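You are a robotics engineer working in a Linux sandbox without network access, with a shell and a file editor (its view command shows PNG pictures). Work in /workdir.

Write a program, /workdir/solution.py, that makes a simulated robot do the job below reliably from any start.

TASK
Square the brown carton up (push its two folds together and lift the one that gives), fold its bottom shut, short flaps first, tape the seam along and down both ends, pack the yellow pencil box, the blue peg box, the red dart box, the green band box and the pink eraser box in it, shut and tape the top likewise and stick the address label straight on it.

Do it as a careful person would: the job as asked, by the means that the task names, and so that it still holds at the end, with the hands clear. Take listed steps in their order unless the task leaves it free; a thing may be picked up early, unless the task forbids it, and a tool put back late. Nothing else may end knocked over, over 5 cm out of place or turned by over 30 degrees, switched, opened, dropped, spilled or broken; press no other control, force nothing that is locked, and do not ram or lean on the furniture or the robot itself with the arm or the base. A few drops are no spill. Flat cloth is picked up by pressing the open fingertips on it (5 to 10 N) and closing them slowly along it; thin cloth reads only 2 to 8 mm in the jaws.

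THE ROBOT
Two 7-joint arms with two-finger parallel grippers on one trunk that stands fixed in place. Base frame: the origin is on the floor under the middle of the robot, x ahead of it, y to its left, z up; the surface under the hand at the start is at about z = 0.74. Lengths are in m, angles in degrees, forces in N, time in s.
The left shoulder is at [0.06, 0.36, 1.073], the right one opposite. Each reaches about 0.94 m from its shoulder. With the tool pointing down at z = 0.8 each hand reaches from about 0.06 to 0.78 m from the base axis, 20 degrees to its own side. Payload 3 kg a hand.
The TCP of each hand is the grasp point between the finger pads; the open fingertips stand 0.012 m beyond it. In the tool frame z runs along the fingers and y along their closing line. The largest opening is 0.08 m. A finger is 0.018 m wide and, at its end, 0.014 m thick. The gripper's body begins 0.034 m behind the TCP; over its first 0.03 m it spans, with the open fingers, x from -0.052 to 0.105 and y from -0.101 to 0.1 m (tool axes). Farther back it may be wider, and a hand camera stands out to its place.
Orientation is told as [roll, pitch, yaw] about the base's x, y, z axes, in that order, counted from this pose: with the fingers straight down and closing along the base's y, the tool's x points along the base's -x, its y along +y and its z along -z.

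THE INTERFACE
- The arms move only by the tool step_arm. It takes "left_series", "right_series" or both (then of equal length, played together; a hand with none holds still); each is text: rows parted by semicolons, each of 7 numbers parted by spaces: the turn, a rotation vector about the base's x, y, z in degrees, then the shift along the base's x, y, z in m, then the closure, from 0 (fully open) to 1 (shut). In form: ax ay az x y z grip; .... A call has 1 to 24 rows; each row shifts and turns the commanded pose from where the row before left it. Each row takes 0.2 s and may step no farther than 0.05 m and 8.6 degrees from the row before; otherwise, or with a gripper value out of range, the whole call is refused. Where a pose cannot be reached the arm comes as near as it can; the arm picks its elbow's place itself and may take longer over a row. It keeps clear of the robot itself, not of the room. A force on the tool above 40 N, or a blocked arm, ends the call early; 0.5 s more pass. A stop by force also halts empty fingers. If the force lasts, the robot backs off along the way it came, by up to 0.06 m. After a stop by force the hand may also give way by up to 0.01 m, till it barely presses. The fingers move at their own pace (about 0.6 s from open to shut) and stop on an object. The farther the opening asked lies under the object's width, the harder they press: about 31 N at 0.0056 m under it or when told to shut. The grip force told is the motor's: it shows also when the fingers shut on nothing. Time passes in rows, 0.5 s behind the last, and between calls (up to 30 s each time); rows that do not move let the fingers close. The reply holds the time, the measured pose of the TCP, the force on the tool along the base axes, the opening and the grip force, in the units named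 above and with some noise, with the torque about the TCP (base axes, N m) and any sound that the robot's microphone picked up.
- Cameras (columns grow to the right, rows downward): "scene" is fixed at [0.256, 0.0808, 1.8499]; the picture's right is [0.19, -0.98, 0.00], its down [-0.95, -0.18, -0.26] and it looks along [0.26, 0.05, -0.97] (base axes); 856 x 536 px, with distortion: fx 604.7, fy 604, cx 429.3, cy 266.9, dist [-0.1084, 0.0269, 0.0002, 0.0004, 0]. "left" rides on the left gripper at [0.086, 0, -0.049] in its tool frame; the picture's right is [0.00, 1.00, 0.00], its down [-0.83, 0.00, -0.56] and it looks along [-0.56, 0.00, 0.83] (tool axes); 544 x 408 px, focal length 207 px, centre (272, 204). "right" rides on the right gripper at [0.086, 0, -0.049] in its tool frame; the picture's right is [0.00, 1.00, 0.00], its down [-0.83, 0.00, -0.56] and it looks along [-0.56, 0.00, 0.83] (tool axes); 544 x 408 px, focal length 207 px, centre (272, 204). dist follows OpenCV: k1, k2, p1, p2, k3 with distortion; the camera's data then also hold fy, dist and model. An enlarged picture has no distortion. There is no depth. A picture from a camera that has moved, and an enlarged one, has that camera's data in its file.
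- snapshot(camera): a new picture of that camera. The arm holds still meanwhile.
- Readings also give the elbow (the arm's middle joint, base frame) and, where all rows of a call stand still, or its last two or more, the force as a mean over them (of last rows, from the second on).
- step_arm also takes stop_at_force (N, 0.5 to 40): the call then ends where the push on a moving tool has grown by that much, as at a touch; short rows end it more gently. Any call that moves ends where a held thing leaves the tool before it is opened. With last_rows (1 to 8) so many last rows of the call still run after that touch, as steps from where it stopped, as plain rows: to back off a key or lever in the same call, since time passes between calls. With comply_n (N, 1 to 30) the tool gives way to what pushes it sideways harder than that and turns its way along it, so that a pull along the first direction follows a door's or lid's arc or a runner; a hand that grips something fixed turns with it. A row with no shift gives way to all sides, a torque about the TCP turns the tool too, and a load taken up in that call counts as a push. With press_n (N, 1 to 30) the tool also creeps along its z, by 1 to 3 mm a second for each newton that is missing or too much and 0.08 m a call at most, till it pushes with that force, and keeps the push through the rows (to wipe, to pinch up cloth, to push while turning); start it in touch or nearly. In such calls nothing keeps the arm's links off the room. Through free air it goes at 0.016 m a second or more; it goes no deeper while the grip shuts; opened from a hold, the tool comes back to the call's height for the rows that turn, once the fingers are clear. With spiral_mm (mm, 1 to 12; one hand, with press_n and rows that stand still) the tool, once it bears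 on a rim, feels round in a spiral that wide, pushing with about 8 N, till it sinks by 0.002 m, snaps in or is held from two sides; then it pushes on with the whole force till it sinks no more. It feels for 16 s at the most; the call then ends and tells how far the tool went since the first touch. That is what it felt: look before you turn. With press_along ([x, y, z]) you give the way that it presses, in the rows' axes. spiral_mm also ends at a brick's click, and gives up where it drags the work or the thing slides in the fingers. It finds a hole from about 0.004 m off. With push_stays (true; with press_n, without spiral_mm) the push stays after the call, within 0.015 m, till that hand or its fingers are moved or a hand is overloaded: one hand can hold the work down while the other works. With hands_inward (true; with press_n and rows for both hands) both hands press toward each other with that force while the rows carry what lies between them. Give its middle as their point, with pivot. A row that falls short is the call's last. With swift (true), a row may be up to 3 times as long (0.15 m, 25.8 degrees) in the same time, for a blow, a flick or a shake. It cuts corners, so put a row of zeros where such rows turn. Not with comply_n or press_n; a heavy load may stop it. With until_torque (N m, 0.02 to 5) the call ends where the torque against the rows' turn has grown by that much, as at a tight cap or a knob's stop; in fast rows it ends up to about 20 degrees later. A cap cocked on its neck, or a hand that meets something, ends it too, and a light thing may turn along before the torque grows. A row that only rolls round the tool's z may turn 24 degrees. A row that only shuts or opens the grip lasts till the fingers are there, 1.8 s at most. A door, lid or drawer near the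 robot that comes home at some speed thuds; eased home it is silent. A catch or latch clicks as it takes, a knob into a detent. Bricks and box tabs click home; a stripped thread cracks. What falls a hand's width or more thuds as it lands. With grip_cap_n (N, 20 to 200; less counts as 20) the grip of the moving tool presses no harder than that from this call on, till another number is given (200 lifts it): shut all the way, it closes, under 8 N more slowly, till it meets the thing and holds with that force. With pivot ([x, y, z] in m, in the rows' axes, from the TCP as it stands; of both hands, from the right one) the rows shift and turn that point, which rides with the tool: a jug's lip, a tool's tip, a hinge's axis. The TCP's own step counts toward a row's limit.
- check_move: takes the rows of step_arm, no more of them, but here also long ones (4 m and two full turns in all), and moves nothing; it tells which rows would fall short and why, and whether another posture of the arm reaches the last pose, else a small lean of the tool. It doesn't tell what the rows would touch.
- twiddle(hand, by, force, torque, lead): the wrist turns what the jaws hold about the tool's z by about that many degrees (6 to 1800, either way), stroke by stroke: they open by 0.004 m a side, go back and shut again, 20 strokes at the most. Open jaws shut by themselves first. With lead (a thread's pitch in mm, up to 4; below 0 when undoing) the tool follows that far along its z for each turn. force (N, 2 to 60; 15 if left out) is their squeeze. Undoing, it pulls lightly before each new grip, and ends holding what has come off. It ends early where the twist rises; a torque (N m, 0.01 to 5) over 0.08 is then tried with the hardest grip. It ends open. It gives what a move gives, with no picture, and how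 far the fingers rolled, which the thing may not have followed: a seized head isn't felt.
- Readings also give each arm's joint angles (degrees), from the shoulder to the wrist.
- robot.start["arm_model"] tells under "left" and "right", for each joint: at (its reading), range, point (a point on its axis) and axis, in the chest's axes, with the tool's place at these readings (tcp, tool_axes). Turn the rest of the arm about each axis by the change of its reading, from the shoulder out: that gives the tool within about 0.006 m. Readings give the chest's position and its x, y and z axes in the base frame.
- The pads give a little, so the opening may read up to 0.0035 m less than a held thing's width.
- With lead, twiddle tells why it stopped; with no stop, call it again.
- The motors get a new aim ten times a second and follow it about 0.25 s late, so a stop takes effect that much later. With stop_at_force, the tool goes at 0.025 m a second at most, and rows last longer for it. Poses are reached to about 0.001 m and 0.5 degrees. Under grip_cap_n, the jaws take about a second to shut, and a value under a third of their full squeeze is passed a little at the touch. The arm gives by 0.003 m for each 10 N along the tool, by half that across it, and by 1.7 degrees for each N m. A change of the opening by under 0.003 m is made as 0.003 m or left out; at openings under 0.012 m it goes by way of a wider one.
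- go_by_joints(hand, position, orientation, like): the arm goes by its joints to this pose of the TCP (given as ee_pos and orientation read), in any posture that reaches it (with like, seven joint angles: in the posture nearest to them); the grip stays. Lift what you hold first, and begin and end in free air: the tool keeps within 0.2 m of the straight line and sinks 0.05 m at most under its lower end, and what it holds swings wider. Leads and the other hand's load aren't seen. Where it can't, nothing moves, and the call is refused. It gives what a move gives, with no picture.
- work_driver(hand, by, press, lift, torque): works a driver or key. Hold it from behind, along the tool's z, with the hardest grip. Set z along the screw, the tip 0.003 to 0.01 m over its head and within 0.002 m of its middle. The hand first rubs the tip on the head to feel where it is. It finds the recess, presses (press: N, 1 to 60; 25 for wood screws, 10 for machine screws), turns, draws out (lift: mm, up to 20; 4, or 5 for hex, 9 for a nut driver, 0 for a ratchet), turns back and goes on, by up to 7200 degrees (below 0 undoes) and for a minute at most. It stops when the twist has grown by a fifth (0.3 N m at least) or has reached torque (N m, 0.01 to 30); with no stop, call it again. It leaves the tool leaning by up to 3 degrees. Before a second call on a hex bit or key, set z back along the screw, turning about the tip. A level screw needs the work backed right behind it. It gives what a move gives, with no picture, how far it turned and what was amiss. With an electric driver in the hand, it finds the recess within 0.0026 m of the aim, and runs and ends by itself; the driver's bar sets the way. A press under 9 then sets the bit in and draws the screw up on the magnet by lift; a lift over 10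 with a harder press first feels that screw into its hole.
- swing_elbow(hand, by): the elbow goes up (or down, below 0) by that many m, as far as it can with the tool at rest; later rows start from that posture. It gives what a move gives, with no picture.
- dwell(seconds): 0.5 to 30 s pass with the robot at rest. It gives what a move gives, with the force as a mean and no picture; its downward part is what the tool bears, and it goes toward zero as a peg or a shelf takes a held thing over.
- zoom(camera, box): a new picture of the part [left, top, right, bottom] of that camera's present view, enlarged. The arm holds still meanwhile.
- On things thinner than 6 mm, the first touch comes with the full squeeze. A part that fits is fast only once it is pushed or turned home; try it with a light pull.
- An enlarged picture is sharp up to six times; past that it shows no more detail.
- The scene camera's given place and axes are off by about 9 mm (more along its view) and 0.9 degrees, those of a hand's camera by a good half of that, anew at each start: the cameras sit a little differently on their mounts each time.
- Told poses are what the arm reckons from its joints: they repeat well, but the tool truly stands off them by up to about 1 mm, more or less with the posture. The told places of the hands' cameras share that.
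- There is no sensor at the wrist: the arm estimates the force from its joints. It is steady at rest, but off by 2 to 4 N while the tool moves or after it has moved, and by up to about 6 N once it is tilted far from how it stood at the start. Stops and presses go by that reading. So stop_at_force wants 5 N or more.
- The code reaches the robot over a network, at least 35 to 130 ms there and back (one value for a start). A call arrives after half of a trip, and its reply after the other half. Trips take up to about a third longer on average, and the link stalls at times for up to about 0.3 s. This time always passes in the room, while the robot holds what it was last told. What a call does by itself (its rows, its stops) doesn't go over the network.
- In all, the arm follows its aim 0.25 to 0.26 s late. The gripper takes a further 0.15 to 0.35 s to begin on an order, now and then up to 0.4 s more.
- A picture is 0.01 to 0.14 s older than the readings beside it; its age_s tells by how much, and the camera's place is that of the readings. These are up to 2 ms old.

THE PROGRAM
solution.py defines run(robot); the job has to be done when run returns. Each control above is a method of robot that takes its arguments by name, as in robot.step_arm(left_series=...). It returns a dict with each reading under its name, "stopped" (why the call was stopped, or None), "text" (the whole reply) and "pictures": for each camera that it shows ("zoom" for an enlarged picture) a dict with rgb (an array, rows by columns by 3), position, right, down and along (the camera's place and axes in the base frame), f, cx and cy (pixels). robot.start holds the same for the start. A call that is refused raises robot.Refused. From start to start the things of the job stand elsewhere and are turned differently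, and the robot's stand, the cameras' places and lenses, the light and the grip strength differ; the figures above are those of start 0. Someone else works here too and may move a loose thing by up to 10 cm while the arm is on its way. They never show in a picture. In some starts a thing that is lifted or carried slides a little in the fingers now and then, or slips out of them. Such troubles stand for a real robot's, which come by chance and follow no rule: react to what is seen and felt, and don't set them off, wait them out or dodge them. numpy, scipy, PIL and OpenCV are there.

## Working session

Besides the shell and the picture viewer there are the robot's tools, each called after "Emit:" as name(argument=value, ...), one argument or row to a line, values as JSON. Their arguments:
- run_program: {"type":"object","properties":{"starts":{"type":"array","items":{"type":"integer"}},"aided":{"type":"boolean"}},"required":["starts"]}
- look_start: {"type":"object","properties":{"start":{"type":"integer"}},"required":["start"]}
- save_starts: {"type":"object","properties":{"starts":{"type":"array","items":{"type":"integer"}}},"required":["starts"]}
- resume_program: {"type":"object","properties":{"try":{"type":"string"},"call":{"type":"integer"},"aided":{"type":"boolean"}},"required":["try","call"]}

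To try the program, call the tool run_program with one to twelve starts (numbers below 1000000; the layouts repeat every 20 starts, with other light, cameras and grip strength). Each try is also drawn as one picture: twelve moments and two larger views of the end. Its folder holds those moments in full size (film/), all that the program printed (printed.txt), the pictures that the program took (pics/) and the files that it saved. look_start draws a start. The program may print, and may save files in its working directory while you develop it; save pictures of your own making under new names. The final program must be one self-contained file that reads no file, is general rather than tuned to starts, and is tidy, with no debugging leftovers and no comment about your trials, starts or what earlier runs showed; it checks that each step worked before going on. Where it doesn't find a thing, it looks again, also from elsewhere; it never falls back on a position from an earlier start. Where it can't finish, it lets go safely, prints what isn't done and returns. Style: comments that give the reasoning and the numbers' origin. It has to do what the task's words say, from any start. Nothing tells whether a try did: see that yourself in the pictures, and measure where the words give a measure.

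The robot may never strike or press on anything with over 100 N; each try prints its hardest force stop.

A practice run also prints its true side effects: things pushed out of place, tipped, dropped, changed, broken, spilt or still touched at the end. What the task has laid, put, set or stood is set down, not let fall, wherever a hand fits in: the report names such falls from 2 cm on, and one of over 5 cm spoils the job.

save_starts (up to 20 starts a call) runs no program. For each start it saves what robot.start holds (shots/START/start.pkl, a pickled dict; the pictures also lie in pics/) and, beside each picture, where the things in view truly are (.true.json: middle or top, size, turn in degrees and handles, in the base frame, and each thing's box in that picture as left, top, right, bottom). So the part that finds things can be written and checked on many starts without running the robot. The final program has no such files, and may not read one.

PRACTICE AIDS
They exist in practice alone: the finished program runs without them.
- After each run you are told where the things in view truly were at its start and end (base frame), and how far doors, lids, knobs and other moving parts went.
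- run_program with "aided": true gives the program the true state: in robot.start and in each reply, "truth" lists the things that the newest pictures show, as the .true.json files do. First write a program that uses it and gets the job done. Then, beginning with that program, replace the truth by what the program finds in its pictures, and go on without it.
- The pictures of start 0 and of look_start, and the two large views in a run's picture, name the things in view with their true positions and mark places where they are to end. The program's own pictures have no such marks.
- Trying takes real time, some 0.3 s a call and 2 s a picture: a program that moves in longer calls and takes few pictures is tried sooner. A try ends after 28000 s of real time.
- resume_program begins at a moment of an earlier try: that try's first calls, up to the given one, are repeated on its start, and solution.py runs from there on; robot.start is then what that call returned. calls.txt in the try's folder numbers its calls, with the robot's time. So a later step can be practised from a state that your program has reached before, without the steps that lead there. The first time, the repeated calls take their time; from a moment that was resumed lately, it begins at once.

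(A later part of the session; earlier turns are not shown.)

```bash
cd /workdir; cat dev/vision.py
```

```text
# ---------------------------------------------------------------- seeing

CAMERA_PLACE = vec(0.086, 0, -0.049)  # in tool axes, as told
CAMERA_AXES = np.c_[Y, vec(-0.827, 0, -0.562), vec(-0.562, 0, 0.827)]  # right, down, along
PICTURE, FOCAL = vec(544, 408), 207.0
MOUNT_ERROR = (0.005,) * 3 + (0.007,) * 3
WOOD_TINT, TRAY_TINT = 0.08 + 0.24j, -0.13 - 0.06j
# How well the carton's outline lies on edges, from 0 to 1: a clear line gives about 0.9 and cluttered
# ground about 0.3. A wrong guess can match half of its edges, so only more than that is sure.
CHANCE, LIKELY, SURE = 0.35, 0.45, 0.58
FAINT = 0.018  # an edge counts from this change of tone a pixel on; wood grain and flutes stay under it


class Camera:
    """What has been learnt of one hand's camera."""

    def __init__(self):
        self.mount = np.zeros(6)  # its true less its told place and turn, in tool axes (m, radians)
        self.wood = np.zeros(2)  # the table's hues as it shows them


def sample(image, pixels):
    """The image's values at pixels, which count from its corner; zero outside it."""
    at = (pixels.reshape(-1, 2) - 0.5).astype(np.float32)
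    at = np.resize(at, (len(at) // 1000 + 1, 1000, 2))  # remap takes no very long rows
    values = cv2.remap(image, at, None, cv2.INTER_LINEAR).reshape(-1, *image.shape[2:])
    return values[:pixels.size // 2].reshape(pixels.shape[:-1] + image.shape[2:])


def heading_2d(degrees):
    return np.c_[cos(degrees), sin(degrees)]


def blurred(image, pixels):
    return cv2.GaussianBlur(image, (0, 0), pixels)


class View:
    """A hand camera's picture, and the geometry that ties it to the room."""

    def __init__(self, arm, picture, camera):
        self.camera, self.tool = camera, arm.measured
        self.rgb = picture["rgb"].astype(np.float32)
        self.f, self.middle = picture["f"], vec(picture["cx"], picture["cy"])
        self.told = (np.array(picture["position"]), np.c_[picture["right"], picture["down"], picture["along"]])
        P, R = self.tool
        self.fingers = np.array([(P + R @ vec(-0.012, k * (arm.width / 2 - 0.001), 0.014), R @ X * 0.024,
                                  R @ Y * k * 0.028, R @ Z * -0.07) for k in (1, -1)])

    def eye(self, mount=None):
        mount = self.camera.mount if mount is None else mount
        R = self.tool[1]
        return self.told[0] + R @ mount[:3], Rotation.from_rotvec(R @ mount[3:]).as_matrix() @ self.told[1]

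    def pixels(self, points, mount=None):
        place, axes = self.eye(mount)
        d = (points - place) @ axes
        return self.middle + self.f * d[..., :2] / np.maximum(d[..., 2:], 1e-3)

    def rays(self, pixels, mount=None):
        d = (pixels - self.middle) / self.f
        return np.concatenate([d, np.ones_like(d[..., :1])], -1) @ self.eye(mount)[1].T

    def on_level(self, pixels, z):
        """Where the rays through pixels meet the height z."""
        place, rays = self.eye()[0], self.rays(pixels)
        return place + rays * ((z - place[2]) / np.minimum(rays[..., 2:], -1e-3))

    def cast(self, points, slabs):
        """How far before each point its ray enters one of the slabs (-1 m if it meets none), and that face's normal."""
        place, inverse = self.eye()[0], np.linalg.inv(slabs[:, 1:])
        start = np.einsum("ki,kij->kj", place - slabs[:, 0], inverse)[:, None]
        way = (points - slabs[:, :1]) @ inverse - start + 1e-12
        ends = (0.001 - start) / way, (0.999 - start) / way
        entries, leave = np.minimum(*ends), np.maximum(*ends).min(-1)
        enter = entries.max(-1)
        before = np.where(enter < leave, (1 - enter) * np.linalg.norm(points - place, axis=1), -1)
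        first = before.argmax(0), np.arange(len(points))
        normals = inverse[first[0], :, entries[first].argmax(1)]
        return before[first], normals / np.linalg.norm(normals, axis=1, keepdims=True)

    def shows(self, points, slabs=np.zeros((0, 4, 3))):
        """Which points lie in the picture, hidden neither by the slabs nor by the fingers."""
        pixels = self.pixels(points)
        return (self.cast(points, np.r_[slabs, self.fingers])[0] < 1e-4) & ((pixels > 4) & (pixels < PICTURE - 4)).all(-1)

    @cached_property
    def features(self):
        grey = cv2.resize(self.rgb.mean(2).astype(np.uint8), None, fx=2, fy=2, interpolation=cv2.INTER_CUBIC)
        spots, traits = cv2.SIFT_create(contrastThreshold=0.015, enable_precise_upscale=True).detectAndCompute(grey, None)
        return (np.array([spot.pt for spot in spots]) + 0.5) / 2, np.sqrt(traits / traits.sum(1, keepdims=True))

    @cached_property
    def raw_hues(self):
        """Logarithms of red over green and of green over blue, which shade leaves alone."""
        return -np.diff(np.log(blurred(self.rgb, 1.2) + 4), axis=2)

    @property
    def hues(self):
        """The same less the table's, which takes the colour of light and camera out."""
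        return np.moveaxis(self.raw_hues - self.camera.wood.astype(np.float32), 2, 0)

    @cached_property
    def tint(self):
        """Each pixel's colour as a complex number: its angle tells the hue, its size how far it is from grey."""
        warm, yellow = self.hues
        return warm + 1j * yellow + WOOD_TINT

    def tinted(self, angle, least, most=9):
        return (np.abs(wrap(np.angle(self.tint, deg=True) - angle)) < 16) & (np.abs(self.tint) > least) & (np.abs(self.tint) < most)

    def patches(self, mask, z, least, most):
        """Hulls (pixels) and middles of the mask's patches that cover least to most m² at the height z, largest first."""
        mask = cv2.morphologyEx(mask.astype(np.uint8), cv2.MORPH_CLOSE, np.ones((3, 3)))
        found = []
        for contour in cv2.findContours(mask, cv2.RETR_EXTERNAL, cv2.CHAIN_APPROX_SIMPLE)[0]:
            hull = cv2.convexHull(contour)[:, 0] + 0.5
            m = cv2.moments(self.on_level(hull, z)[:, :2].astype(np.float32))
            if least < m["m00"] < most:
                found.append((m["m00"], hull, vec(m["m10"] / m["m00"], m["m01"] / m["m00"], z)))
        return [patch[1:] for patch in sorted(found, key=lambda patch: -patch[0])]

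    def fit(self, hulls, shapes, start):
        """Place and turn (x, y, yaw) that bring the outlines of some sets of points onto as many hulls; and the miss in m."""
        ways = heading_2d(np.arange(0, 360, 10))
        tips = [hull[(hull @ ways.T).argmax(0)] for hull in hulls]
        whole = np.concatenate([((tip > 2) & (tip < PICTURE - 2)).all(1) for tip in tips])
        scale = (start * vec(1, 1, 0) + shapes[0].mean(0) - self.eye()[0]) @ self.eye()[1][:, 2] / self.f

        def misses(x):
            drawn = [self.pixels(shape @ rot(Z, x[2]).T + x * vec(1, 1, 0)) for shape in shapes]
            return scale * whole * np.concatenate([(d @ ways.T).max(0) - (tip * ways).sum(1) for d, tip in zip(drawn, tips)])

        fit = least_squares(misses, start, loss="soft_l1", f_scale=0.001, x_scale=vec(0.001, 0.001, 1), max_nfev=30)
        return fit.x, np.abs(fit.fun[whole]).mean() if whole.mean() > 0.8 else np.inf

    @cached_property
    def tones(self):
        """Brightness, and two differences of colour, which count more: card on wood differs little else."""
        r, g, b = np.moveaxis(blurred(self.rgb, 0.6), 2, 0)
        k = np.exp(self.camera.wood).astype(np.float32)
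        return np.dstack([(r + g + b) / 3, 3 * (r - g * k[0]), 1.5 * (g - b * k[1])])

    @cached_property
    def edges(self):
        """How clear (0 to 1) an edge beside brown card is, for each of 12 directions and each pixel.

        Smoothed over 9 pixels along it, the flutes in a cut edge turn into one dark band.
        """
        warm, yellow = self.hues
        # Card is 0.045 warmer than wood.
        brown = cv2.dilate(((warm > 0.012) & (warm < 0.25) & (np.abs(yellow - 0.1) < 0.25)).astype(np.uint8), np.ones((9, 9)))
        light = blurred(self.tones[..., 0], 3) + 20
        y, x = np.mgrid[-10:11, -10:11]
        maps = []
        for a in range(0, 180, 15):
            along, across = x * cos(a) + y * sin(a), y * cos(a) - x * sin(a)
            kernel = across * np.exp(-(along / 6) ** 2 - across ** 2 / 2)
            slope = (cv2.filter2D(self.tones, -1, kernel / (kernel * across).sum()) ** 2).sum(2) / light ** 2
            maps.append(blurred(brown * slope / (slope + FAINT ** 2), 1.2))
        return np.pad(maps, ((0, 0), (0, 1), (0, 1)))

    @cached_property
    def wide_edges(self):
        """The same, widened for a search in long steps."""
        return np.array([blurred(cv2.dilate(m, np.ones((5, 5))), 2.5) for m in self.edges])


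class Pair:
    """Spots that two views both show. The two rays to each must meet, which tells about the mounts."""

    def __init__(self, a, b):
        self.views = (a, b)
        found = [m for m, rival in cv2.BFMatcher().knnMatch(a.features[1], b.features[1], 2) if m.distance < 0.8 * rival.distance]
        self.spots = np.array([a.features[0][[m.queryIdx for m in found]], b.features[0][[m.trainIdx for m in found]]])
        moved = np.linalg.norm(self.spots[0] - self.spots[1], axis=1) > 25  # spots on the fingers stay put
        self.spots = self.spots[:, moved & (np.abs(self.misses({})) < 14)]

    def misses(self, mounts):
        a, b = (view.eye(mounts.get(view.camera))[0] for view in self.views)
        rays = [view.rays(spots, mounts.get(view.camera)) for view, spots in zip(self.views, self.spots)]
        rays /= np.linalg.norm(rays, axis=2, keepdims=True)
        planes = np.cross(unit(b - a), rays)
        return FOCAL * (planes[0] * rays[1]).sum(1) / np.sqrt((planes ** 2).sum((0, 2)))


class Outline:
    """Points along those edges of some slabs that a view shows."""

    def __init__(self, view, slabs, spacing=0.008):
        self.view = view
        spots = []
        for k, sizes in enumerate(np.linalg.norm(slabs[:, 1:], axis=2)):
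            for axis in np.flatnonzero(sizes > 0.02):
                n = round(sizes[axis] / spacing)
                local = np.roll(np.c_[np.repeat((np.arange(n) + 0.5) / n, 4), np.tile([(0, 0), (0, 1), (1, 0), (1, 1)], (n, 1))], axis, 1)
                spots.append(np.c_[np.tile((k, axis), (4 * n, 1)), local])
        spots = np.concatenate(spots)
        self.slab, axis, self.local = spots[:, 0].astype(int), spots[:, 1].astype(int), spots[:, 2:]
        points = self.points(slabs)
        keep = np.flatnonzero(view.shows(points, slabs))
        # Only a step in depth or a sharp bend makes an edge; an unbent crease is just a soft line.
        aside = np.cross(points - view.eye()[0], slabs[self.slab, 1 + axis])[keep]
        aside *= 0.0003 / np.linalg.norm(aside, axis=1, keepdims=True)
        (a, m), (b, n) = (view.cast(points[keep] + k * aside, slabs) for k in (1, -1))
        keep = keep[(np.abs(a - b) > 0.003) | (np.abs((m * n).sum(1)) < 0.8)]
        self.slab, self.local, self.start = self.slab[keep], self.local[keep], points[keep]
        self.pixels = view.pixels(self.start)
        way = view.pixels(self.start + slabs[self.slab, 1 + axis[keep]] * 0.01) - self.pixels
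        self.way = way / np.linalg.norm(way, axis=1, keepdims=True)
        self.normal = self.way[:, ::-1] * (1, -1)

    def points(self, slabs):
        return slabs[self.slab, 0] + np.einsum("ni,nij->nj", self.local, slabs[self.slab, 1:])

    def support(self, shifts=np.zeros((1, 3)), wide=False):
        """For each shift of the slabs, how well each point lies on an edge of its own direction."""
        direction = np.round(np.degrees(np.arctan2(*self.way.T[::-1])) / 15).astype(int) % 12
        x, y = np.moveaxis(np.clip(self.view.pixels(self.start + shifts[:, None]), -1, PICTURE).astype(int), -1, 0)
        return (self.view.wide_edges if wide else self.view.edges)[direction, y, x]

    def snap(self, reach):
        """Find the picture's edge beside each point, up to reach pixels off, and how far it is to be trusted."""
        steps = np.arange(-reach - 1, reach + 1.1, 0.5)
        across = self.pixels[:, None] + self.normal[:, None] * steps[:, None]
        profile = np.mean([sample(self.view.tones, across + self.way[:, None] * d) for d in range(-4, 5)], 0)
        slope = np.linalg.norm(profile[:, 2:] - profile[:, :-2], axis=2) / (profile[..., :1].mean(1) + 20)
        before, here, after = slope[:, :-2], slope[:, 1:-1], slope[:, 2:]
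        clear = np.where((here >= before) & (here > after), here ** 2 / (here ** 2 + FAINT ** 2), 0)
        rows = np.arange(len(clear)), (clear * np.exp(-(steps[2:-2] / reach) ** 2)).argmax(1)
        rest = (after - before)[rows] / np.maximum(4 * (2 * here - before - after)[rows], 1e-9)
        self.found = self.pixels + self.normal * (steps[2:-2][rows[1]] + np.clip(rest, -0.25, 0.25))[:, None]
        self.trust = clear[rows]
        return self

    def misses(self, slabs, mount=None):
        return self.trust * ((self.view.pixels(self.points(slabs), mount) - self.found) * self.normal).sum(1)


def robust_line(x, y, tolerance):
    """Slope and offset of the line that most points lie on, and their share."""
    i, j = np.random.default_rng(0).integers(len(x), size=(2, 200))
    slopes = (y[i] - y[j]) / (x[i] - x[j] + 1e-9)
    near = np.abs(y - y[i, None] - slopes[:, None] * (x - x[i, None])) < tolerance
    best = near[near.sum(1).argmax()]
    return np.polyfit(x[best], y[best], 1), best.mean()


class Eyes:
    """Finds things in the hand cameras' pictures. Each finder gives None where it is not sure."""

    def __init__(self, robot):
        self.robot = robot
        self.cameras = {"left": Camera(), "right": Camera()}

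    def look(self, arm, point=None, size=None):
        """The whole picture, or an enlarged part that is size wide at point."""
        if point is None:
            picture = self.robot.snapshot(camera=arm.name)["pictures"][arm.name]
        else:
            d = ((point - arm.measured[0]) @ arm.measured[1] - CAMERA_PLACE) @ CAMERA_AXES
            half = PICTURE / 2 * min(1, FOCAL * size / d[2] / PICTURE[0])
            middle = np.clip(PICTURE / 2 + FOCAL * d[:2] / d[2], half, PICTURE - half)
            box = np.r_[middle - half, middle + half].round().astype(int).tolist()
            picture = self.robot.zoom(camera=arm.name, box=box)["pictures"]["zoom"]
        return View(arm, picture, self.cameras[arm.name])

    def calibrate(self, views):
        """Learn each camera's colours from the table, and its mount from matching spots and the flat carton."""
        for view in views[::len(views) // 2]:
            points = grid(np.arange(0.38, 0.65, 0.005), np.arange(-0.4, 0.5, 0.005), (TABLE,))
            hues = sample(view.raw_hues, view.pixels(points[view.shows(points)]))
            # Wood and card are the yellowest of the large things, and of the two the wood is the cooler.
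            view.camera.wood = np.percentile(hues[np.abs(hues[:, 1] - np.percentile(hues[:, 1], 70)) < 0.07], 25, axis=0)
        pairs, flat = [Pair(a, b) for a, b in combinations(views, 2)], Carton(0.48, -0.03, 0, 88, FLAT)
        self.settle([], flat, (12, 4, 1.5), pairs)
        flat = self.place(views[0], flat, 0.15, range(-180, 180, 4))[0]
        flat = self.settle(views[:1], flat, (5, 3))
        return self.settle(views, flat, (4, 3, 2, 2), pairs)

    def place(self, view, guess, far, turns, skews=(0,)):
        """For each turn and skew the carton's best place up to far from the guess, the best fits first."""
        step = far ** 0.6 / 45
        steps = step * np.arange(-round(far / step), round(far / step) + 1)
        shifts, fits = grid(steps, steps, (0,)), []
        for turn, skew, _ in grid(turns, skews, (0,)):
            carton = guess.but(yaw=wrap(guess.yaw + turn), skew=guess.skew + skew)
            score = (Outline(view, carton.slabs(), 0.012).support(shifts, far > 0.05) - CHANCE).sum(1)
            dx, dy, _ = shifts[score.argmax()]
            fits.append((score.max(), carton.but(x=carton.x + dx, y=carton.y + dy)))
        return [carton for _, carton in sorted(fits, key=lambda fit: -fit[0])]

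    def settle(self, views, carton, reaches, pairs=()):
        """Bring the carton's edges onto those in the views; given pairs, adjust the cameras' mounts with it."""
        cameras = list(self.cameras.values()) if pairs else []
        x = vec(carton.x, carton.y, carton.yaw, carton.skew, *carton.flaps[0], *np.ravel([c.mount for c in cameras]))
        # How far each number may be off; that counts only where the edges say little.
        bends = np.where(carton.flaps[0] > 80, 0.01, 1) * (carton.stance != FLAT) + 0.001
        loose = vec(0.01, 0.01, 5, 5 * bends.min(), *bends, *MOUNT_ERROR * len(cameras))
        usual = x * (np.arange(len(x)) < 8)

        def model(x):
            return carton.but(x=x[0], y=x[1], yaw=x[2], skew=x[3], flaps=[x[4:8], carton.flaps[1]])

        def misses(x):
            mounts, slabs = dict(zip(cameras, x[8:].reshape(-1, 6))), model(x).slabs()
            return np.concatenate([outline.misses(slabs, mounts.get(outline.view.camera)) for outline in outlines]
                                  + [pair.misses(mounts) for pair in pairs] + [0.3 * (x - usual) / loose])

        for reach in reaches:
            outlines = [Outline(view, model(x).slabs(), 0.005).snap(reach) for view in views]
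            x = least_squares(misses, x, loss="cauchy", f_scale=reach / 4, x_scale=loose, max_nfev=15).x
            for camera, mount in zip(cameras, x[8:].reshape(-1, 6)):
                camera.mount = mount
        return model(x)

    def carton(self, view, guesses):
        """The carton near the first guess, or else wherever any guess fits best; and how well it fits."""
        def score(carton):
            return (Outline(view, carton.slabs()).support() - CHANCE).sum()

        def refined(carton):
            return self.settle([view], self.place(view, carton, 0.004, (-0.5, 0, 0.5), 1.5 * skews)[0], (2.5, 2))

        best = (None, 0)
        for guess, wide in [(guesses[0], False)] + [(guess, True) for guess in guesses]:
            shut = guess.flaps.max() > 80  # flaps that are folded right down leave it no skew
            skews = vec(0) if shut or guess.skew > 80 else vec(-1, 0, 1)
            carton = guess.but(skew=0) if shut else guess
            if wide:
                carton = self.place(view, carton, 0.13, range(-60, 61, 4), 8 * skews)[0]
            rivals = self.place(view, carton, 0.02, np.arange(-7.5, 8, 1.5), np.unique(np.add.outer(9 * skews, 3 * skews)))[:3]
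            for side in np.flatnonzero((guess.flaps[0] > 20) & (guess.flaps[0] < 80)):
                angle = max(np.arange(-4, 80, 2), key=lambda a: score(rivals[0].folded(side, a)))
                rivals = [rival.folded(side, angle) for rival in rivals]
            carton = max(map(refined, rivals), key=score)
            best = max(best, (carton, Outline(view, carton.slabs()).support().mean()), key=lambda found: found[1])
            if best[1] > SURE:
                break
        return best

    def bounds(self, views):
        """From a chart of the table: y of the wall, x of the leaflet's foot, and the spots that the tray covers."""
        xs, ys = np.arange(0.3, 0.95, 0.005), np.arange(-0.12, 0.8, 0.005)
        spots = grid(xs, ys, (TABLE,))
        seen = np.ma.masked_all((len(views), len(spots), 2))
        for k, view in enumerate(views):
            shown = view.shows(spots)
            seen[k, shown] = sample(np.dstack([view.tint.real, view.tint.imag]), view.pixels(spots[shown]))
        # The median leaves out what stands over the table, as that covers other spots in each view.
        tint = (np.ma.median(seen, 0).filled(9) @ (1, 1j)).reshape(len(xs), len(ys))

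        def solid(mask):
            return cv2.morphologyEx(mask.astype(np.uint8), cv2.MORPH_OPEN, np.ones((3, 3))) > 0

        x, y, _ = spots.T.reshape(3, *tint.shape)
        wood = solid(np.abs(tint - WOOD_TINT) < 0.09) & (x > 0.42)
        wall = np.median([ys[row].max() for row in wood if row.any()] or [0.51])  # it rises from the table's left edge
        white = solid(np.abs(tint) < 0.08) & (x > 0.58) & (y < wall - 0.02)
        count, parts, sizes, _ = cv2.connectedComponentsWithStats(white.astype(np.uint8))
        leaflet = x[parts == 1 + sizes[1:, cv2.CC_STAT_AREA].argmax()].min() - 0.005 if count > 1 else 0.62
        tray = solid(np.abs(tint - TRAY_TINT) < 0.07) & (y > 0.1) & (y < wall - 0.01) & (x > 0.34)
        return wall, leaflet, spots[tray.ravel()]

    def gun(self, view):
        """The spot to grip the lying gun by, and the way toward its head."""
        patches = view.patches(view.tinted(*GUN_TINT), TABLE + 0.04, 0.0015, 0.008)
        for handle, hub in permutations(patches, 2):
            ahead, usual = hub[1] - handle[1], GUN_RED[1].mean(0) - GUN_RED[0].mean(0)
            if abs(np.linalg.norm(ahead) - np.linalg.norm(usual)) < 0.025:
                yaw = bearing(ahead) - bearing(usual)
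                x, miss = view.fit([handle[0], hub[0]], GUN_RED, vec(*(handle[1] + heading(yaw) * 0.05)[:2], yaw))
                if miss < 0.003:
                    return vec(x[0], x[1], GUN_MIDDLE), heading(x[2])

    def box(self, view, name):
        """A box's middle, the way of its length and its size as it lies, on any of its faces."""
        (a, b, c), colour, _ = BOXES[name]
        fits = [(0.003, None)]
        for hull, middle in view.patches(view.tinted(*colour), TABLE + 0.02, 0.6 * b * c, 2.5 * a * b)[:3]:
            # After a slip it may lie on its side or on another box, but a poor fit is the likelier reason.
            for size, base, doubt in (((a, b, c), 0.004, 0), ((a, c, b), 0.004, 0.0003), ((b, c, a), 0.004, 0.0003),
                                      ((a, b, c), 0.03, 0.0005)):
                z = TABLE + base + size[2] / 2
                corners = grid((-0.5, 0.5), (-0.5, 0.5), (-0.5, 0.5)) * size + Z * z
                for yaw in (0, 60, 120):
                    x, miss = view.fit([hull], [corners], vec(*middle[:2], yaw))
                    fits.append((miss + doubt, (vec(x[0], x[1], z), heading(x[2]), size)))
        return min(fits, key=lambda fit: fit[0])[1]

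    def share(self, view, spots, tint):
        """The share of the spots that show a colour."""
        return sample(view.tinted(*tint).astype(np.float32), view.pixels(spots)).mean()

    def inside(self, view, carton, name):
        """Whether a box's colour shows in the carton, over 2 cm² or more."""
        spots = grid(np.arange(-0.09, 0.09, 0.002), np.arange(-0.06, 0.06, 0.002), (-0.015,))
        return self.share(view, carton.centre + spots @ carton.axes.T, BOXES[name][1]) * 0.18 * 0.12 > 2e-4

    def gapes(self, view, carton):
        """Whether the dark inside shows through the middle of a top that should be shut."""
        spots = carton.top + grid(np.arange(-0.06, 0.03, 0.003), np.arange(-0.06, 0.06, 0.003), (0,)) @ carton.axes.T
        light = sample(blurred(view.rgb.mean(2), 2), view.pixels(spots))
        self.dark = np.percentile(light, 3) / np.percentile(light, 75)  # DEV
        return np.percentile(light, 3) < 0.4 * np.percentile(light, 75)

    def label(self, view):
        """The middle of the label on its feeder, and the way of its length."""
        z = FEEDER_TOP
        light = blurred(view.rgb.mean(2), 0.8)
        fits = [(0.003, None)]
        corners = grid((-LABEL_LENGTH / 2, LABEL_LENGTH / 2), (-LABEL_WIDTH / 2, LABEL_WIDTH / 2), (z,))
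        for level in np.percentile(light, 99.5) * vec(0.55, 0.7, 0.85):  # it is the whitest thing, but may lie in shade
            area = LABEL_LENGTH * LABEL_WIDTH
            for hull, middle in view.patches((np.abs(view.tint) < 0.11) & (light > level), z, 0.85 * area, 1.15 * area):
                for yaw in (0, 60, 120):
                    x, miss = view.fit([hull], [corners], vec(*middle[:2], yaw))
                    fits.append((miss, (vec(x[0], x[1], z), heading(wrap(x[2], 180)))))
        return min(fits, key=lambda fit: fit[0])[1]

    def label_slant(self, view, carton):
        """Degrees between the seam and the outer edge of the label on the carton's right flap."""
        s, n = np.arange(-0.04, 0.04, 0.002), np.arange(0.028, 0.072, 0.0005)  # beside the tape, which may glare
        spots = carton.top + grid(s, n, (0,)) @ carton.axes.T
        white = sample(np.abs(view.tint), view.pixels(spots)).reshape(len(s), len(n)) < 0.15
        if white.mean() > 0.4:
            return np.degrees(np.arctan(robust_line(s, white.sum(1) * 0.0005, 0.001)[0][0]))

    def taped(self, view, spots, across):
        """Whether each spot differs from the card on both sides of it, as tape does: it is orange, or it glares."""
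        tones = np.dstack([view.tint.real, view.tint.imag, 0.4 * np.log(blurred(view.rgb.mean(2), 1.2) + 4)])
        seen = sample(tones, view.pixels(spots + across * vec(-0.01, 0.01, -0.042, 0.042)[:, None, None]))
        return np.linalg.norm(seen[:2] - seen[2:], axis=2).min(0) > 0.055  # bare card varies by up to 0.03

    def handle(self, view):
        """The held gun's handle in tool axes: x of its front end (NaN if hidden), z of its back, and its slope.

        It runs up the middle of the picture, and its width in each row tells how near it is.
        """
        r, g, b = np.moveaxis(blurred(view.rgb, 1), 2, 0)
        slope, rows = np.gradient(cv2.blur(r - (g + b) / 2, (1, 5)), axis=1), np.arange(4, 290, 2)
        edges = []
        for k in (1, -1):
            columns = 150 + (k * slope[rows, 150:394]).argmax(1)
            before, here, after = (slope[rows, columns + d] for d in (-1, 0, 1))
            line, share = robust_line(rows, columns + 0.5 + (after - before) / (4 * here - 2 * before - 2 * after + 1e-9), 1)
            if share < 0.4:
                return None
            edges.append(np.c_[np.polyval(line, rows), rows])
        if (edges[1] - edges[0])[:, 0].min() < 35:
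            return None
        P, R = view.tool
        place = (view.eye()[0] - P) @ R
        left, right = (view.rays(edge) @ R for edge in edges)
        spine = place + (left + right) / 2 * (GUN_HANDLE / (right - left)[:, 1:2])
        slope, height = np.polyfit(spine[:, 0], spine[:, 2], 1)
        height -= 0.01  # its rounded back stands so far over its widest part
        # Its end is grey, and the roll behind it is yellowish.
        rows = np.arange(310, 408)
        columns = np.polyval(np.polyfit(edges[0][:, 1], (edges[0] + edges[1])[:, 0] / 2, 1), rows).round().astype(int)
        tone = np.log([np.mean([c[rows, np.clip(columns + d, 0, 543)] for d in range(-15, 16)], 0) + 4 for c in (g, b)])
        step = (tone[0] - tone[1])[4:] - (tone[0] - tone[1])[:-4]
        row = 2 + step.argmax()
        ray = view.rays(vec(columns[row], rows[row])) @ R
        end = place[0] + ray[0] * (height + slope * place[0] - place[2]) / (ray[2] - slope * ray[0])
        return vec(end if step.max() > 0.15 else np.nan, height, -np.degrees(np.arctan(slope)))
```

```bash
cd /workdir; sed -n 1,400p dev/job.py
```

```text
# ---------------------------------------------------------------- the job

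TIP = vec(0, 0, 0.012)  # the fingertips, in tool axes,
TIP_EDGE = vec(0.009, 0, 0.012)  # and their edge on the camera's side
OPEN, SHUT = 0.0, 1.0
WORK_Y = 0.05  # here both arms reach all round the carton, between the tray and the gun


def closure(opening):
    return float(np.clip(1 - opening / 0.08, 0, 1))


def leaning(outward, degrees, camera):
    """Tool axes of a hand that points down, its wrist leaning toward outward."""
    return tool_axes(-outward * sin(degrees) - Z * cos(degrees), camera)


def lowest_tip(R):
    """From the TCP to the lowest corner of the shut fingertips."""
    corners = grid((-0.009, 0.009), (-0.014, 0.014), (0.012,)) @ R.T
    return corners[corners[:, 2].argmin()]


def raised(pose, by):
    return (pose[0] + by * Z if np.isscalar(by) else pose[0] + by, *pose[1:])


def flap_edge(carton, side, along, degrees, radius=FLAP):
    """Point on the outer face of a flap that is folded in by degrees, radius from its crease.

    At the flap's edge it lies up to 0.002 m deep in the card: a fingertip that presses so on
    the edge leads the flap by friction, and keeps the light carton from sliding away.
    """
    middle, way, inward, _, crease = carton.wall(side)
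    if radius == FLAP:
        radius -= min(0.002, 0.0012 * cos(degrees) / max(sin(degrees), 0.01))
    return (middle + way * along + Z * crease + radius * (inward * sin(degrees) + Z * cos(degrees))
            + CARD * (Z * sin(degrees) - inward * cos(degrees)))


def tumble(before, after, clearance, steps):
    """Rigid moves (a function of a pose each) that turn the carton over, just clear of the table."""
    (c0, axes0, corners), (c1, axes1) = before, after
    moves = []
    for f in np.linspace(0, 1, steps):
        Q = Rotation.from_rotvec(turn_between(axes0, axes1) * f, degrees=True).as_matrix()
        c = c0 + (c1 - c0) * f
        c[2] = TABLE - ((corners - c0) @ Q.T)[:, 2].min() + clearance * min(1, 4 * f, 4 * (1 - f) + 0.1)
        moves.append(lambda pose, c=c, Q=Q: (c + Q @ (pose[0] - c0), Q @ pose[1], *pose[2:]))
    return moves


class Job(Mover):
    """The steps of the job. Each looks where its things are now, acts, and checks the outcome."""

    def __init__(self, robot):
        super().__init__(robot)
        self.eyes = Eyes(robot)
        self.carton, self.others = None, ()  # as it is expected, and as it may be if a move has gone wrong
        self.carton_view = self.work_x = self.lane = self.feeder = None
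        self.gun_home = self.gun_in_hand = self.handle_at_grasp = self.box_home = self.label_axes = None
        self.strength = 20.0  # the right hand's squeeze in N: a weak one, till it has been read

    # -------- looking

    def park(self, arm):
        """Out of the other hand's way, high over its own side of the table."""
        spot = vec(0.45, -0.42 if arm is self.right else 0.32, 1.08)
        if np.linalg.norm(arm.pose[0] - spot) > 0.02:
            self.reach(arm, (spot, tool_axes(-Z, -X + 0.5 * arm.sign * Y)))

    def view(self, arm, point, side, slant, distance, size):
        """A picture of what lies round point, from that distance, slant degrees off the vertical toward side."""
        # The fingers hide what lies over 55 degrees off the tool's axis; 25 is the middle of the rest.
        R = leaning(side, slant - 25, side)
        self.reach(arm, (point + distance * (side * sin(slant) + Z * cos(slant)) - R @ CAMERA_PLACE, R))
        return self.eyes.look(arm, point, size)

    def search(self, arm, name, find, size, distance, facing=0):
        """Find a thing where it was last seen, else from higher up and from other sides."""
        spot = self.seen[name]
        for more, turn in ((0, 0), (0.1, 0), (0.1, -60 * arm.sign), (0.1, 60 * arm.sign), (0.2, 0)):
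            side = -heading(facing + turn)
            try:
                found = find(self.view(arm, spot, side, 20, distance + more, size + 4 * more))
                if found is not None and (more or np.linalg.norm((found[0] - spot)[:2]) > size / 5):
                    found = find(self.view(arm, found[0], side, 20, distance, size))
            except NoWay:
                continue
            if found is not None:
                self.seen[name] = found[0]
                return found
        raise Failed(f"the {name} is not to be seen")

    def keep(self, carton, *others):
        self.carton, self.others = carton, others
        corners = carton.corners()
        self.blocks["carton"] = (corners.min(0), corners.max(0))
        return carton

    def see_carton(self, arm, side=None, slant=25):
        """Measure the carton. A doubtful fit counts where it was expected, or where it shows from two sides."""
        expected = self.carton
        if expected.skew > 80:
            point, side, slant, distance, size = expected.centre, -X, 20, 0.3, 0.55
        elif expected.stance != STANDING:  # its open end tells the most
            point, side, slant, distance, size = expected.centre + expected.u * 0.05, -X, 45, 0.32, 0.55
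        else:
            point, distance, size = vec(expected.x, expected.y, expected.corners()[:, 2].max() - 0.04), 0.25, 0.44
            side = arm.sign * expected.n if side is None else side
        earlier = [expected]
        for turn, more in ((0, 0), (35 * arm.sign, 0.04), (-35 * arm.sign, 0.08), (0, 0.12)):
            try:
                self.carton_view = self.view(arm, point, rot(Z, turn) @ side, slant, distance + more, size + 3 * more)
            except NoWay:
                continue
            found, fit = self.eyes.carton(self.carton_view, [earlier[-1], *earlier[:-1][:1], *self.others])
            if fit > SURE or fit > LIKELY and any(found.is_near(carton, 0.012, 4) for carton in earlier):
                return self.keep(found)
            earlier += [found] * (fit > LIKELY)
        raise Failed(f"no {expected.stance} carton is to be seen")

    def survey(self):
        """Four pictures with each hand, well turned against each other, tell how the cameras sit and where things lie."""
        views = []
        for arm in (self.right, self.left):
            out = -arm.sign * Y
            for spot, lean, by, camera in ((vec(0.40, 0, 1.10) + out * 0.12, X, 12, -X),
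                                           (vec(0.50, 0, 1.02) + out * 0.14, out, 12, out - 0.5 * X),
                                           (vec(0.46, 0, 1.04) + out * 0.10, out, 10, -out - 0.5 * X)):
                self.reach(arm, (spot, leaning(lean, by, camera)))
                views.append(self.eyes.look(arm))
            self.park(arm)
            views.append(self.eyes.look(arm))
        self.keep(self.eyes.calibrate(views))
        self.wall, self.leaflet, tray = self.eyes.bounds(views)
        if not len(tray):
            raise Failed("the stock tray is not to be seen")
        for name in BOXES:
            found = self.eyes.box(views[-1], name) or self.eyes.box(views[-2], name)
            self.seen[name] = found[0] if found else tray.mean(0)
        right_side = {}
        for name, find in (("tape gun", self.eyes.gun), ("address label", self.eyes.label)):
            self.seen[name] = self.right.pose[0] * vec(1, 1, 0) + Z * TABLE
            right_side[name] = next(filter(None, map(find, views[:4])), None) or self.search(self.right, name, find, 0.5, 0.3)
            self.seen[name] = right_side[name][0]
        self.park(self.right)
        label, ahead = right_side["address label"]
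        self.feeder = (label + ahead * FEEDER_SETBACK, ahead)
        # The flat carton is 0.34 m wide, and the gun's roll stands out 0.095 m from its handle.
        low, high = self.seen["tape gun"][1] + 0.095 + 0.17, tray[:, 1].min() - 0.015 - 0.17
        self.work_x = float(np.clip(self.carton.x, 0.47, 0.52))
        self.lane = max((low + high) / 2 + 0.005, min(high - 0.035, WORK_Y))

    # -------- squaring

    def align_flat(self):
        """Slide the flat carton square before the robot, with room for a finger at each fold."""
        arm = self.left
        goal = Carton(self.work_x, self.lane, 0, 88, FLAT)
        for _ in range(8):
            carton = self.see_carton(arm)
            if carton.is_near(goal, 0.012, 4):
                return carton
            # Two fingertips 0.004 m deep (10 N) hold it better than the table does. They stand in line
            # with the creases, where it is equally thick under both.
            z, R = TABLE + 0.012 + TIP[2] - 0.004, rot(Z, wrap(carton.yaw, 180)) @ tool_axes(-Z, -Y)
            turn = float(np.clip(carton.yaw, -60, 60))
            start, end = (vec(carton.x, carton.y, z), R, OPEN), (vec(goal.x, goal.y, z), rot(Z, -turn) @ R, OPEN)
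            self.reach(arm, [raised(start, 0.08), start, end])
            self.line(arm, raised(start, 0.014))
            self.line(arm, start, step=0.006)
            self.show("drag", arm)  # DEV
            self.line(arm, [end, end], step=0.015, turn=5)
            self.show("dragged", arm)  # DEV
            self.shift(arm, Z * 0.08)
            self.keep(goal.but(yaw=carton.yaw - turn))
        raise Failed("the flat carton does not slide into place")

    def square(self):
        if self.carton.skew > 35:
            self.open_tube(self.align_flat())
            self.park(self.right)
            if self.see_carton(self.left).skew > 35:
                raise Failed("the carton has sprung back")

    def open_tube(self, flat):
        """Push the folds together, lift the left one, and press the tube on past square.

        The creases spring back by about 55 degrees, so it is taken to their end, 135 degrees.
        """
        e = -flat.s
        joint = vec(*(flat.centre - e * (LONG - SHORT) / 2)[:2], TABLE)  # the crease that stays on the table

        def folds(opened, rise, push, lift=0.002, slide=0.0):
            out, foot = CARD * max(sin(rise), sin(opened - rise)) - push, joint + e * slide
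            # The push opens the tube only if it bears close to the seam between the layers.
            left = foot + e * (LONG * cos(rise) + out) + Z * (LONG * sin(rise) + 0.0041 + lift)
            right = foot - e * (SHORT * cos(opened - rise) + out) + Z * (SHORT * sin(opened - rise) - 0.0028 + lift)
            # The hands lean out so far that their cameras stay clear of the upper walls.
            Rl, Rr = leaning(e, max(10, min(rise, opened / 2) - 15), -e), leaning(-e, np.clip(rise - 15, 0, 56), e)
            return {self.left: (left - Rl @ TIP_EDGE, Rl, 0.3), self.right: (right - Rr @ TIP_EDGE, Rr, 0.3)}

        def through(*states, step=0.015):
            self.rows({arm: [state[arm] for state in states] for arm in self.arms}, step=step)

        diamond = [folds(a, a / 2, 0) for a in np.linspace(32, 143, 26)[1:]]
        # As the tube springs back it is led over onto its short wall, and to the left, away from the gun.
        back = [folds(135 - 42 * f, 68 + 10 * f, 0, slide=0.09 * f) for f in np.linspace(0, 1, 9)]
        for arm in self.arms:
            self.reach(arm, [state[arm] for state in [folds(2, 0, -0.008, 0.08), folds(2, 0, 0, 0)] + diamond[::6] + back[::4]])
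        self.keep(Carton(*(joint + e * 0.037)[:2], flat.yaw, 15, LYING), flat, flat.but(skew=0), flat.but(skew=64))
        through(folds(2, 0, -0.008, 0.012), step=0.04)
        through(folds(2, 0, -0.008, 0), step=0.006)
        through(folds(2, 0, 0.01, 0), step=0.006)  # the arms give: about 24 N
        self.show("push")  # DEV
        through(folds(10, 8, 0.01, 0), step=0.01)
        through(folds(16, 14, 0.002, 0), folds(24, 16, 0.001), folds(32, 18, 0), step=0.01)
        self.show("32")  # DEV
        try:
            through(*diamond)
        except Failed as failure:  # a fold that rides up a finger can jam there; backing off frees it
            print("!! diamond", failure)  # DEV
            apart = [np.linalg.norm(state[self.left][0] - self.left.pose[0]) for state in diamond]
            through(*diamond[np.argmin(apart):])
        self.show("143")  # DEV
        through(*back)
        self.show("back")  # DEV
        self.shift(self.right, -e * 0.035, step=0.004)
        self.shift(self.left, e * 0.035, step=0.006)
        self.rows({arm: raised(arm.pose, Z * 0.14 * (arm is self.right) - arm.sign * e * 0.05) for arm in self.arms})

    def stand_up(self, x):
        """Pinch the right flap of the carton's open end, and stand it at the place of work with that end on top."""
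        arm, carton = self.left, self.carton
        goal = carton.but(x=x, y=WORK_Y, yaw=carton.skew / 2 - 3, stance=STANDING)
        if carton.is_near(goal, 0.025, 12):
            return
        # Lying on a long wall, it has a short flap on the right, which is to become the far one.
        on_long_wall, u = carton.stance == FLAT, carton.u
        middle, _, inward, length, crease = carton.wall(0 if on_long_wall else 2)
        down, axes = (-carton.m, goal.axes * vec(-1, -1, 1)) if on_long_wall else (carton.s, goal.axes)
        # The fingers slant down by 35 degrees, so that the wrist can make the whole quarter turn.
        R = tool_axes(down * sin(35) - u * cos(35), -down * cos(35) - u * sin(35))
        pinch = (middle - inward * CARD / 2 + u * (crease + FLAP - 0.008) - down * (length / 2 - 0.055), R)
        way = [move(pinch) for move in tumble((carton.centre, carton.axes, carton.corners()), (goal.centre, axes), 0.008, 16)]
        self.reach(arm, [raised(pinch, u * 0.06 + Z * 0.06), raised(pinch, u * 0.04)] + way[::3])
        self.line(arm, [(*raised(pinch, u * 0.04), closure(0.036)), pinch], step=0.02)
        self.jaws(arm, 0)
        self.show("pinch", arm)  # DEV
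        if arm.width < 0.001:
            raise Failed("the fingers have missed the flap")
        self.keep(goal, carton)
        self.line(arm, way[1:], step=0.03)
        self.show("stood", arm)  # DEV
        self.jaws(arm, 0.03)
        self.shift(arm, Z * 0.06)
        if not self.see_carton(arm).is_near(goal, 0.025, 12):
            raise Failed("the carton does not stand where it should")

    # -------- folding

    def fold_short_flap(self, side):
        """Lead a short flap in by its edge, to 115 degrees: it springs back to about 55."""
        arm, carton = self.left, self.carton
        start, inward, R = carton.flaps[0, side], carton.wall(side)[2], tool_axes(-Z, -carton.n)

        def at(a):
            if a <= 90:
                return flap_edge(carton, side, -0.015, a) - inward * 0.004 - R @ TIP, R, SHUT
            # Past level the tip's rear edge bears on the flap's face.
            return flap_edge(carton, side, -0.015, a, FLAP - 0.018) + inward * 0.014 - R @ TIP, R, SHUT

        self.reach(arm, [raised(at(start), 0.04), at(start), at(115)])
        self.keep(carton.folded(side, 55))
        self.line(arm, raised(at(start), 0.012))
        self.line(arm, [at(start)] + [at(a) for a in (8, 16, 28, 40, 52, 65, 78, 90, 100, 108, 115) if a > start + 4], step=0.012)
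        self.show("short", arm)  # DEV
        # Back along the arc: lifted straight, the tip would drag the carton.
        self.line(arm, [at(a) for a in (100, 90, 75, 60, 45)] + [raised(at(45), 0.045)], step=0.02)

    def fold_right_flap(self):
        """The long flaps jam on short ones that stand up, so the left hand holds those down meanwhile."""
        left, right, carton = self.left, self.right, self.carton
        n = carton.n
        hold = (carton.centre - n * 0.033 + Z * (SHORT_CREASE + 0.0135), leaning(-n, 5, -n), closure(0.07))
        R = leaning(n, 38, n)

        def at(a):
            if a <= 90 - 38:
                return flap_edge(carton, 2, -0.07, a) - R @ TIP, R, SHUT
            return flap_edge(carton, 2, -0.07, a, FLAP - 0.009 - 0.0012 * cos(a) / sin(a)) - R @ TIP_EDGE, R, SHUT

        self.reach(left, [raised(hold, 0.08), hold, raised(hold, 0.1), raised(hold, Z * 0.12 - n * 0.08)])
        self.line(left, raised(hold, 0.05))
        self.line(left, hold, step=0.01)
        self.show("held", left)  # DEV
        self.jaws(right, 0)
        self.reach(right, [raised(at(0), Z * 0.04 + n * 0.03), at(0), at(36)])
        self.keep(carton.folded(2, 45).folded([0, 1], 85), carton.folded(2, 45))
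        self.line(right, raised(at(0), 0.012))
        self.line(right, [at(a) for a in (0, 8, 16, 26, 36)], step=0.01)
        self.show("36")  # DEV
        self.line(left, [raised(hold, 0.1), raised(hold, Z * 0.12 - n * 0.08)])
        self.line(right, [at(a) for a in (48, 60, 75, 90)], step=0.012)
        self.show("90", right)  # DEV
        self.wait(2)  # the crease sets a little while it is held
        self.line(right, [at(a) for a in (75, 60, 48, 38)] + [raised(at(38), Z * 0.04 + n * 0.02)], step=0.02)
        self.shift(right, n * 0.15 + Z * 0.08)

    def fold_left_flap(self):
        arm, carton = self.left, self.carton
        R = leaning(carton.s, 12, carton.s)

        def at(a):
            return flap_edge(carton, 3, 0.08, a) - carton.n * 0.004 - R @ TIP_EDGE, R, SHUT

        self.reach(arm, [raised(at(0), 0.05), at(0), at(90)])
        self.keep(carton.folded(3, 45))
        self.line(arm, raised(at(0), 0.012))
        self.line(arm, [at(a) for a in (0, 8, 16, 28, 40, 52, 65, 78, 90)], step=0.012)
        self.show("90", arm)  # DEV
        self.wait(2)
        self.line(arm, [at(a) for a in (75, 60, 48, 38)] + [raised(at(38), 0.02)], step=0.02)
        self.shift(arm, Z * 0.05)

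    def fold_shut(self):
        """Short flaps first. Each must stay at least so far in that the next can be folded over it."""
        for side, least, fold in ((1, 45, lambda: self.fold_short_flap(1)), (0, 45, lambda: self.fold_short_flap(0)),
                                  (2, 30, self.fold_right_flap), (3, 30, self.fold_left_flap)):
            if self.carton.flaps[0, side] < least:
                fold()
                if self.see_carton(self.left).flaps[0, side] < least:
                    raise Failed("a flap does not stay folded")

    def hold_shut(self):
        """Press both long flaps down at the near end; the left hand stays there."""
        arm, carton = self.left, self.carton
        R = leaning(carton.s, 12, carton.s)
        hold = carton.top + carton.s * 0.08 - R @ TIP_EDGE
        # A fingertip on each flap's edge; the jaws shut as the edges come together.
        self.reach(arm, [(hold + Z * 0.1, R), (hold, R), (hold + Z * 0.06 - carton.n * 0.08, R)])
        self.line(arm, [(hold + Z * 0.1, R, 0.58), (hold + Z * 0.06, R)])
        self.line(arm, (hold + Z * 0.045, R), step=0.008)
        self.line(arm, [(hold + Z * z, R, grip) for z, grip in
                        ((0.04, 0.7), (0.035, 0.8), (0.028, 0.9), (0.02, SHUT), (-0.005, SHUT))], step=0.004)
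        self.show("shut", arm)  # DEV

    # -------- taping

    def off_feeder(self, pose):
        """How far the hand's body keeps from the label feeder, seen from above."""
        middle, ahead = self.feeder
        body = pose[0] + grid((-0.022, 0.022), np.linspace(-0.102, 0.102, 21), (-0.034,)) @ pose[1].T - middle
        outside = np.abs(body @ np.c_[ahead, np.cross(Z, ahead)]) - FEEDER_WIDTH / 2
        return outside.max(1).min()

    def holding(self, roller, axes):
        """The right hand's pose that puts the gun's roller there; the axes have x toward its tail, y toward its roll."""
        R = axes @ self.gun_in_hand[1].T
        return roller - R @ self.gun_in_hand[0], R

    def tipped(self, roller, axes):
        """The hand's poses while the lying gun is tipped up about its nose, and then lifted.

        Held level, its weight (4 N, 0.065 m from the fingers) swings it round in a grip of under
        23 N. So it is tipped till its lever is short enough for the grip that this hand has.
        """
        nose = roller + axes @ vec(-0.012, 0, GUN_MIDDLE - TABLE)
        turns = [rot(axes[:, 1], a) for a in np.linspace(0, np.degrees(np.arccos(np.clip(self.strength / 25, 0.7, 1))), 5)]
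        poses = [self.holding(nose + Q @ (roller - nose), Q @ axes) for Q in turns]
        return poses + [raised(poses[-1], 0.15)]

    def take_gun(self):
        arm = self.right
        self.line(arm, (*arm.pose, closure(0.056)))
        self.gun_in_hand = GUN_IN_HAND
        for _ in range(4):
            grip, ahead = self.search(arm, "tape gun", self.eyes.gun, 0.45, 0.27)
            aside = np.cross(Z, ahead)
            lying = (grip - ahead * GUN_GRIP[0] - aside * GUN_GRIP[1], tool_axes(-Z, -ahead))
            pose = self.holding(*lying)
            self.reach(arm, [raised(pose, 0.08)] + self.tipped(*lying))
            self.line(arm, raised(pose, 0.04), step=0.02)
            handle = grip + Z * GUN_HANDLE / 2 + np.outer(np.linspace(-0.08, 0.01, 20), ahead)
            if self.eyes.share(self.eyes.look(arm), handle, GUN_TINT) < 0.85:  # it has been moved meanwhile
                print("!! gun moved")  # DEV
                self.shift(arm, Z * 0.06)
                continue
            shift = next((d for d in np.arange(0, 0.04, 0.005) if self.off_feeder(raised(pose, aside * d)) > 0.006), 0.04)
            if not shift:
                break
            # The hand's body would land on the label feeder: draw the gun aside by the top of its handle.
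            print("   gun shift", shift)  # DEV
            self.line(arm, raised(pose, 0.02), step=0.01)
            self.jaws(arm, 0)
            self.shift(arm, aside * shift, step=0.01)
            self.jaws(arm, 0.056)
```

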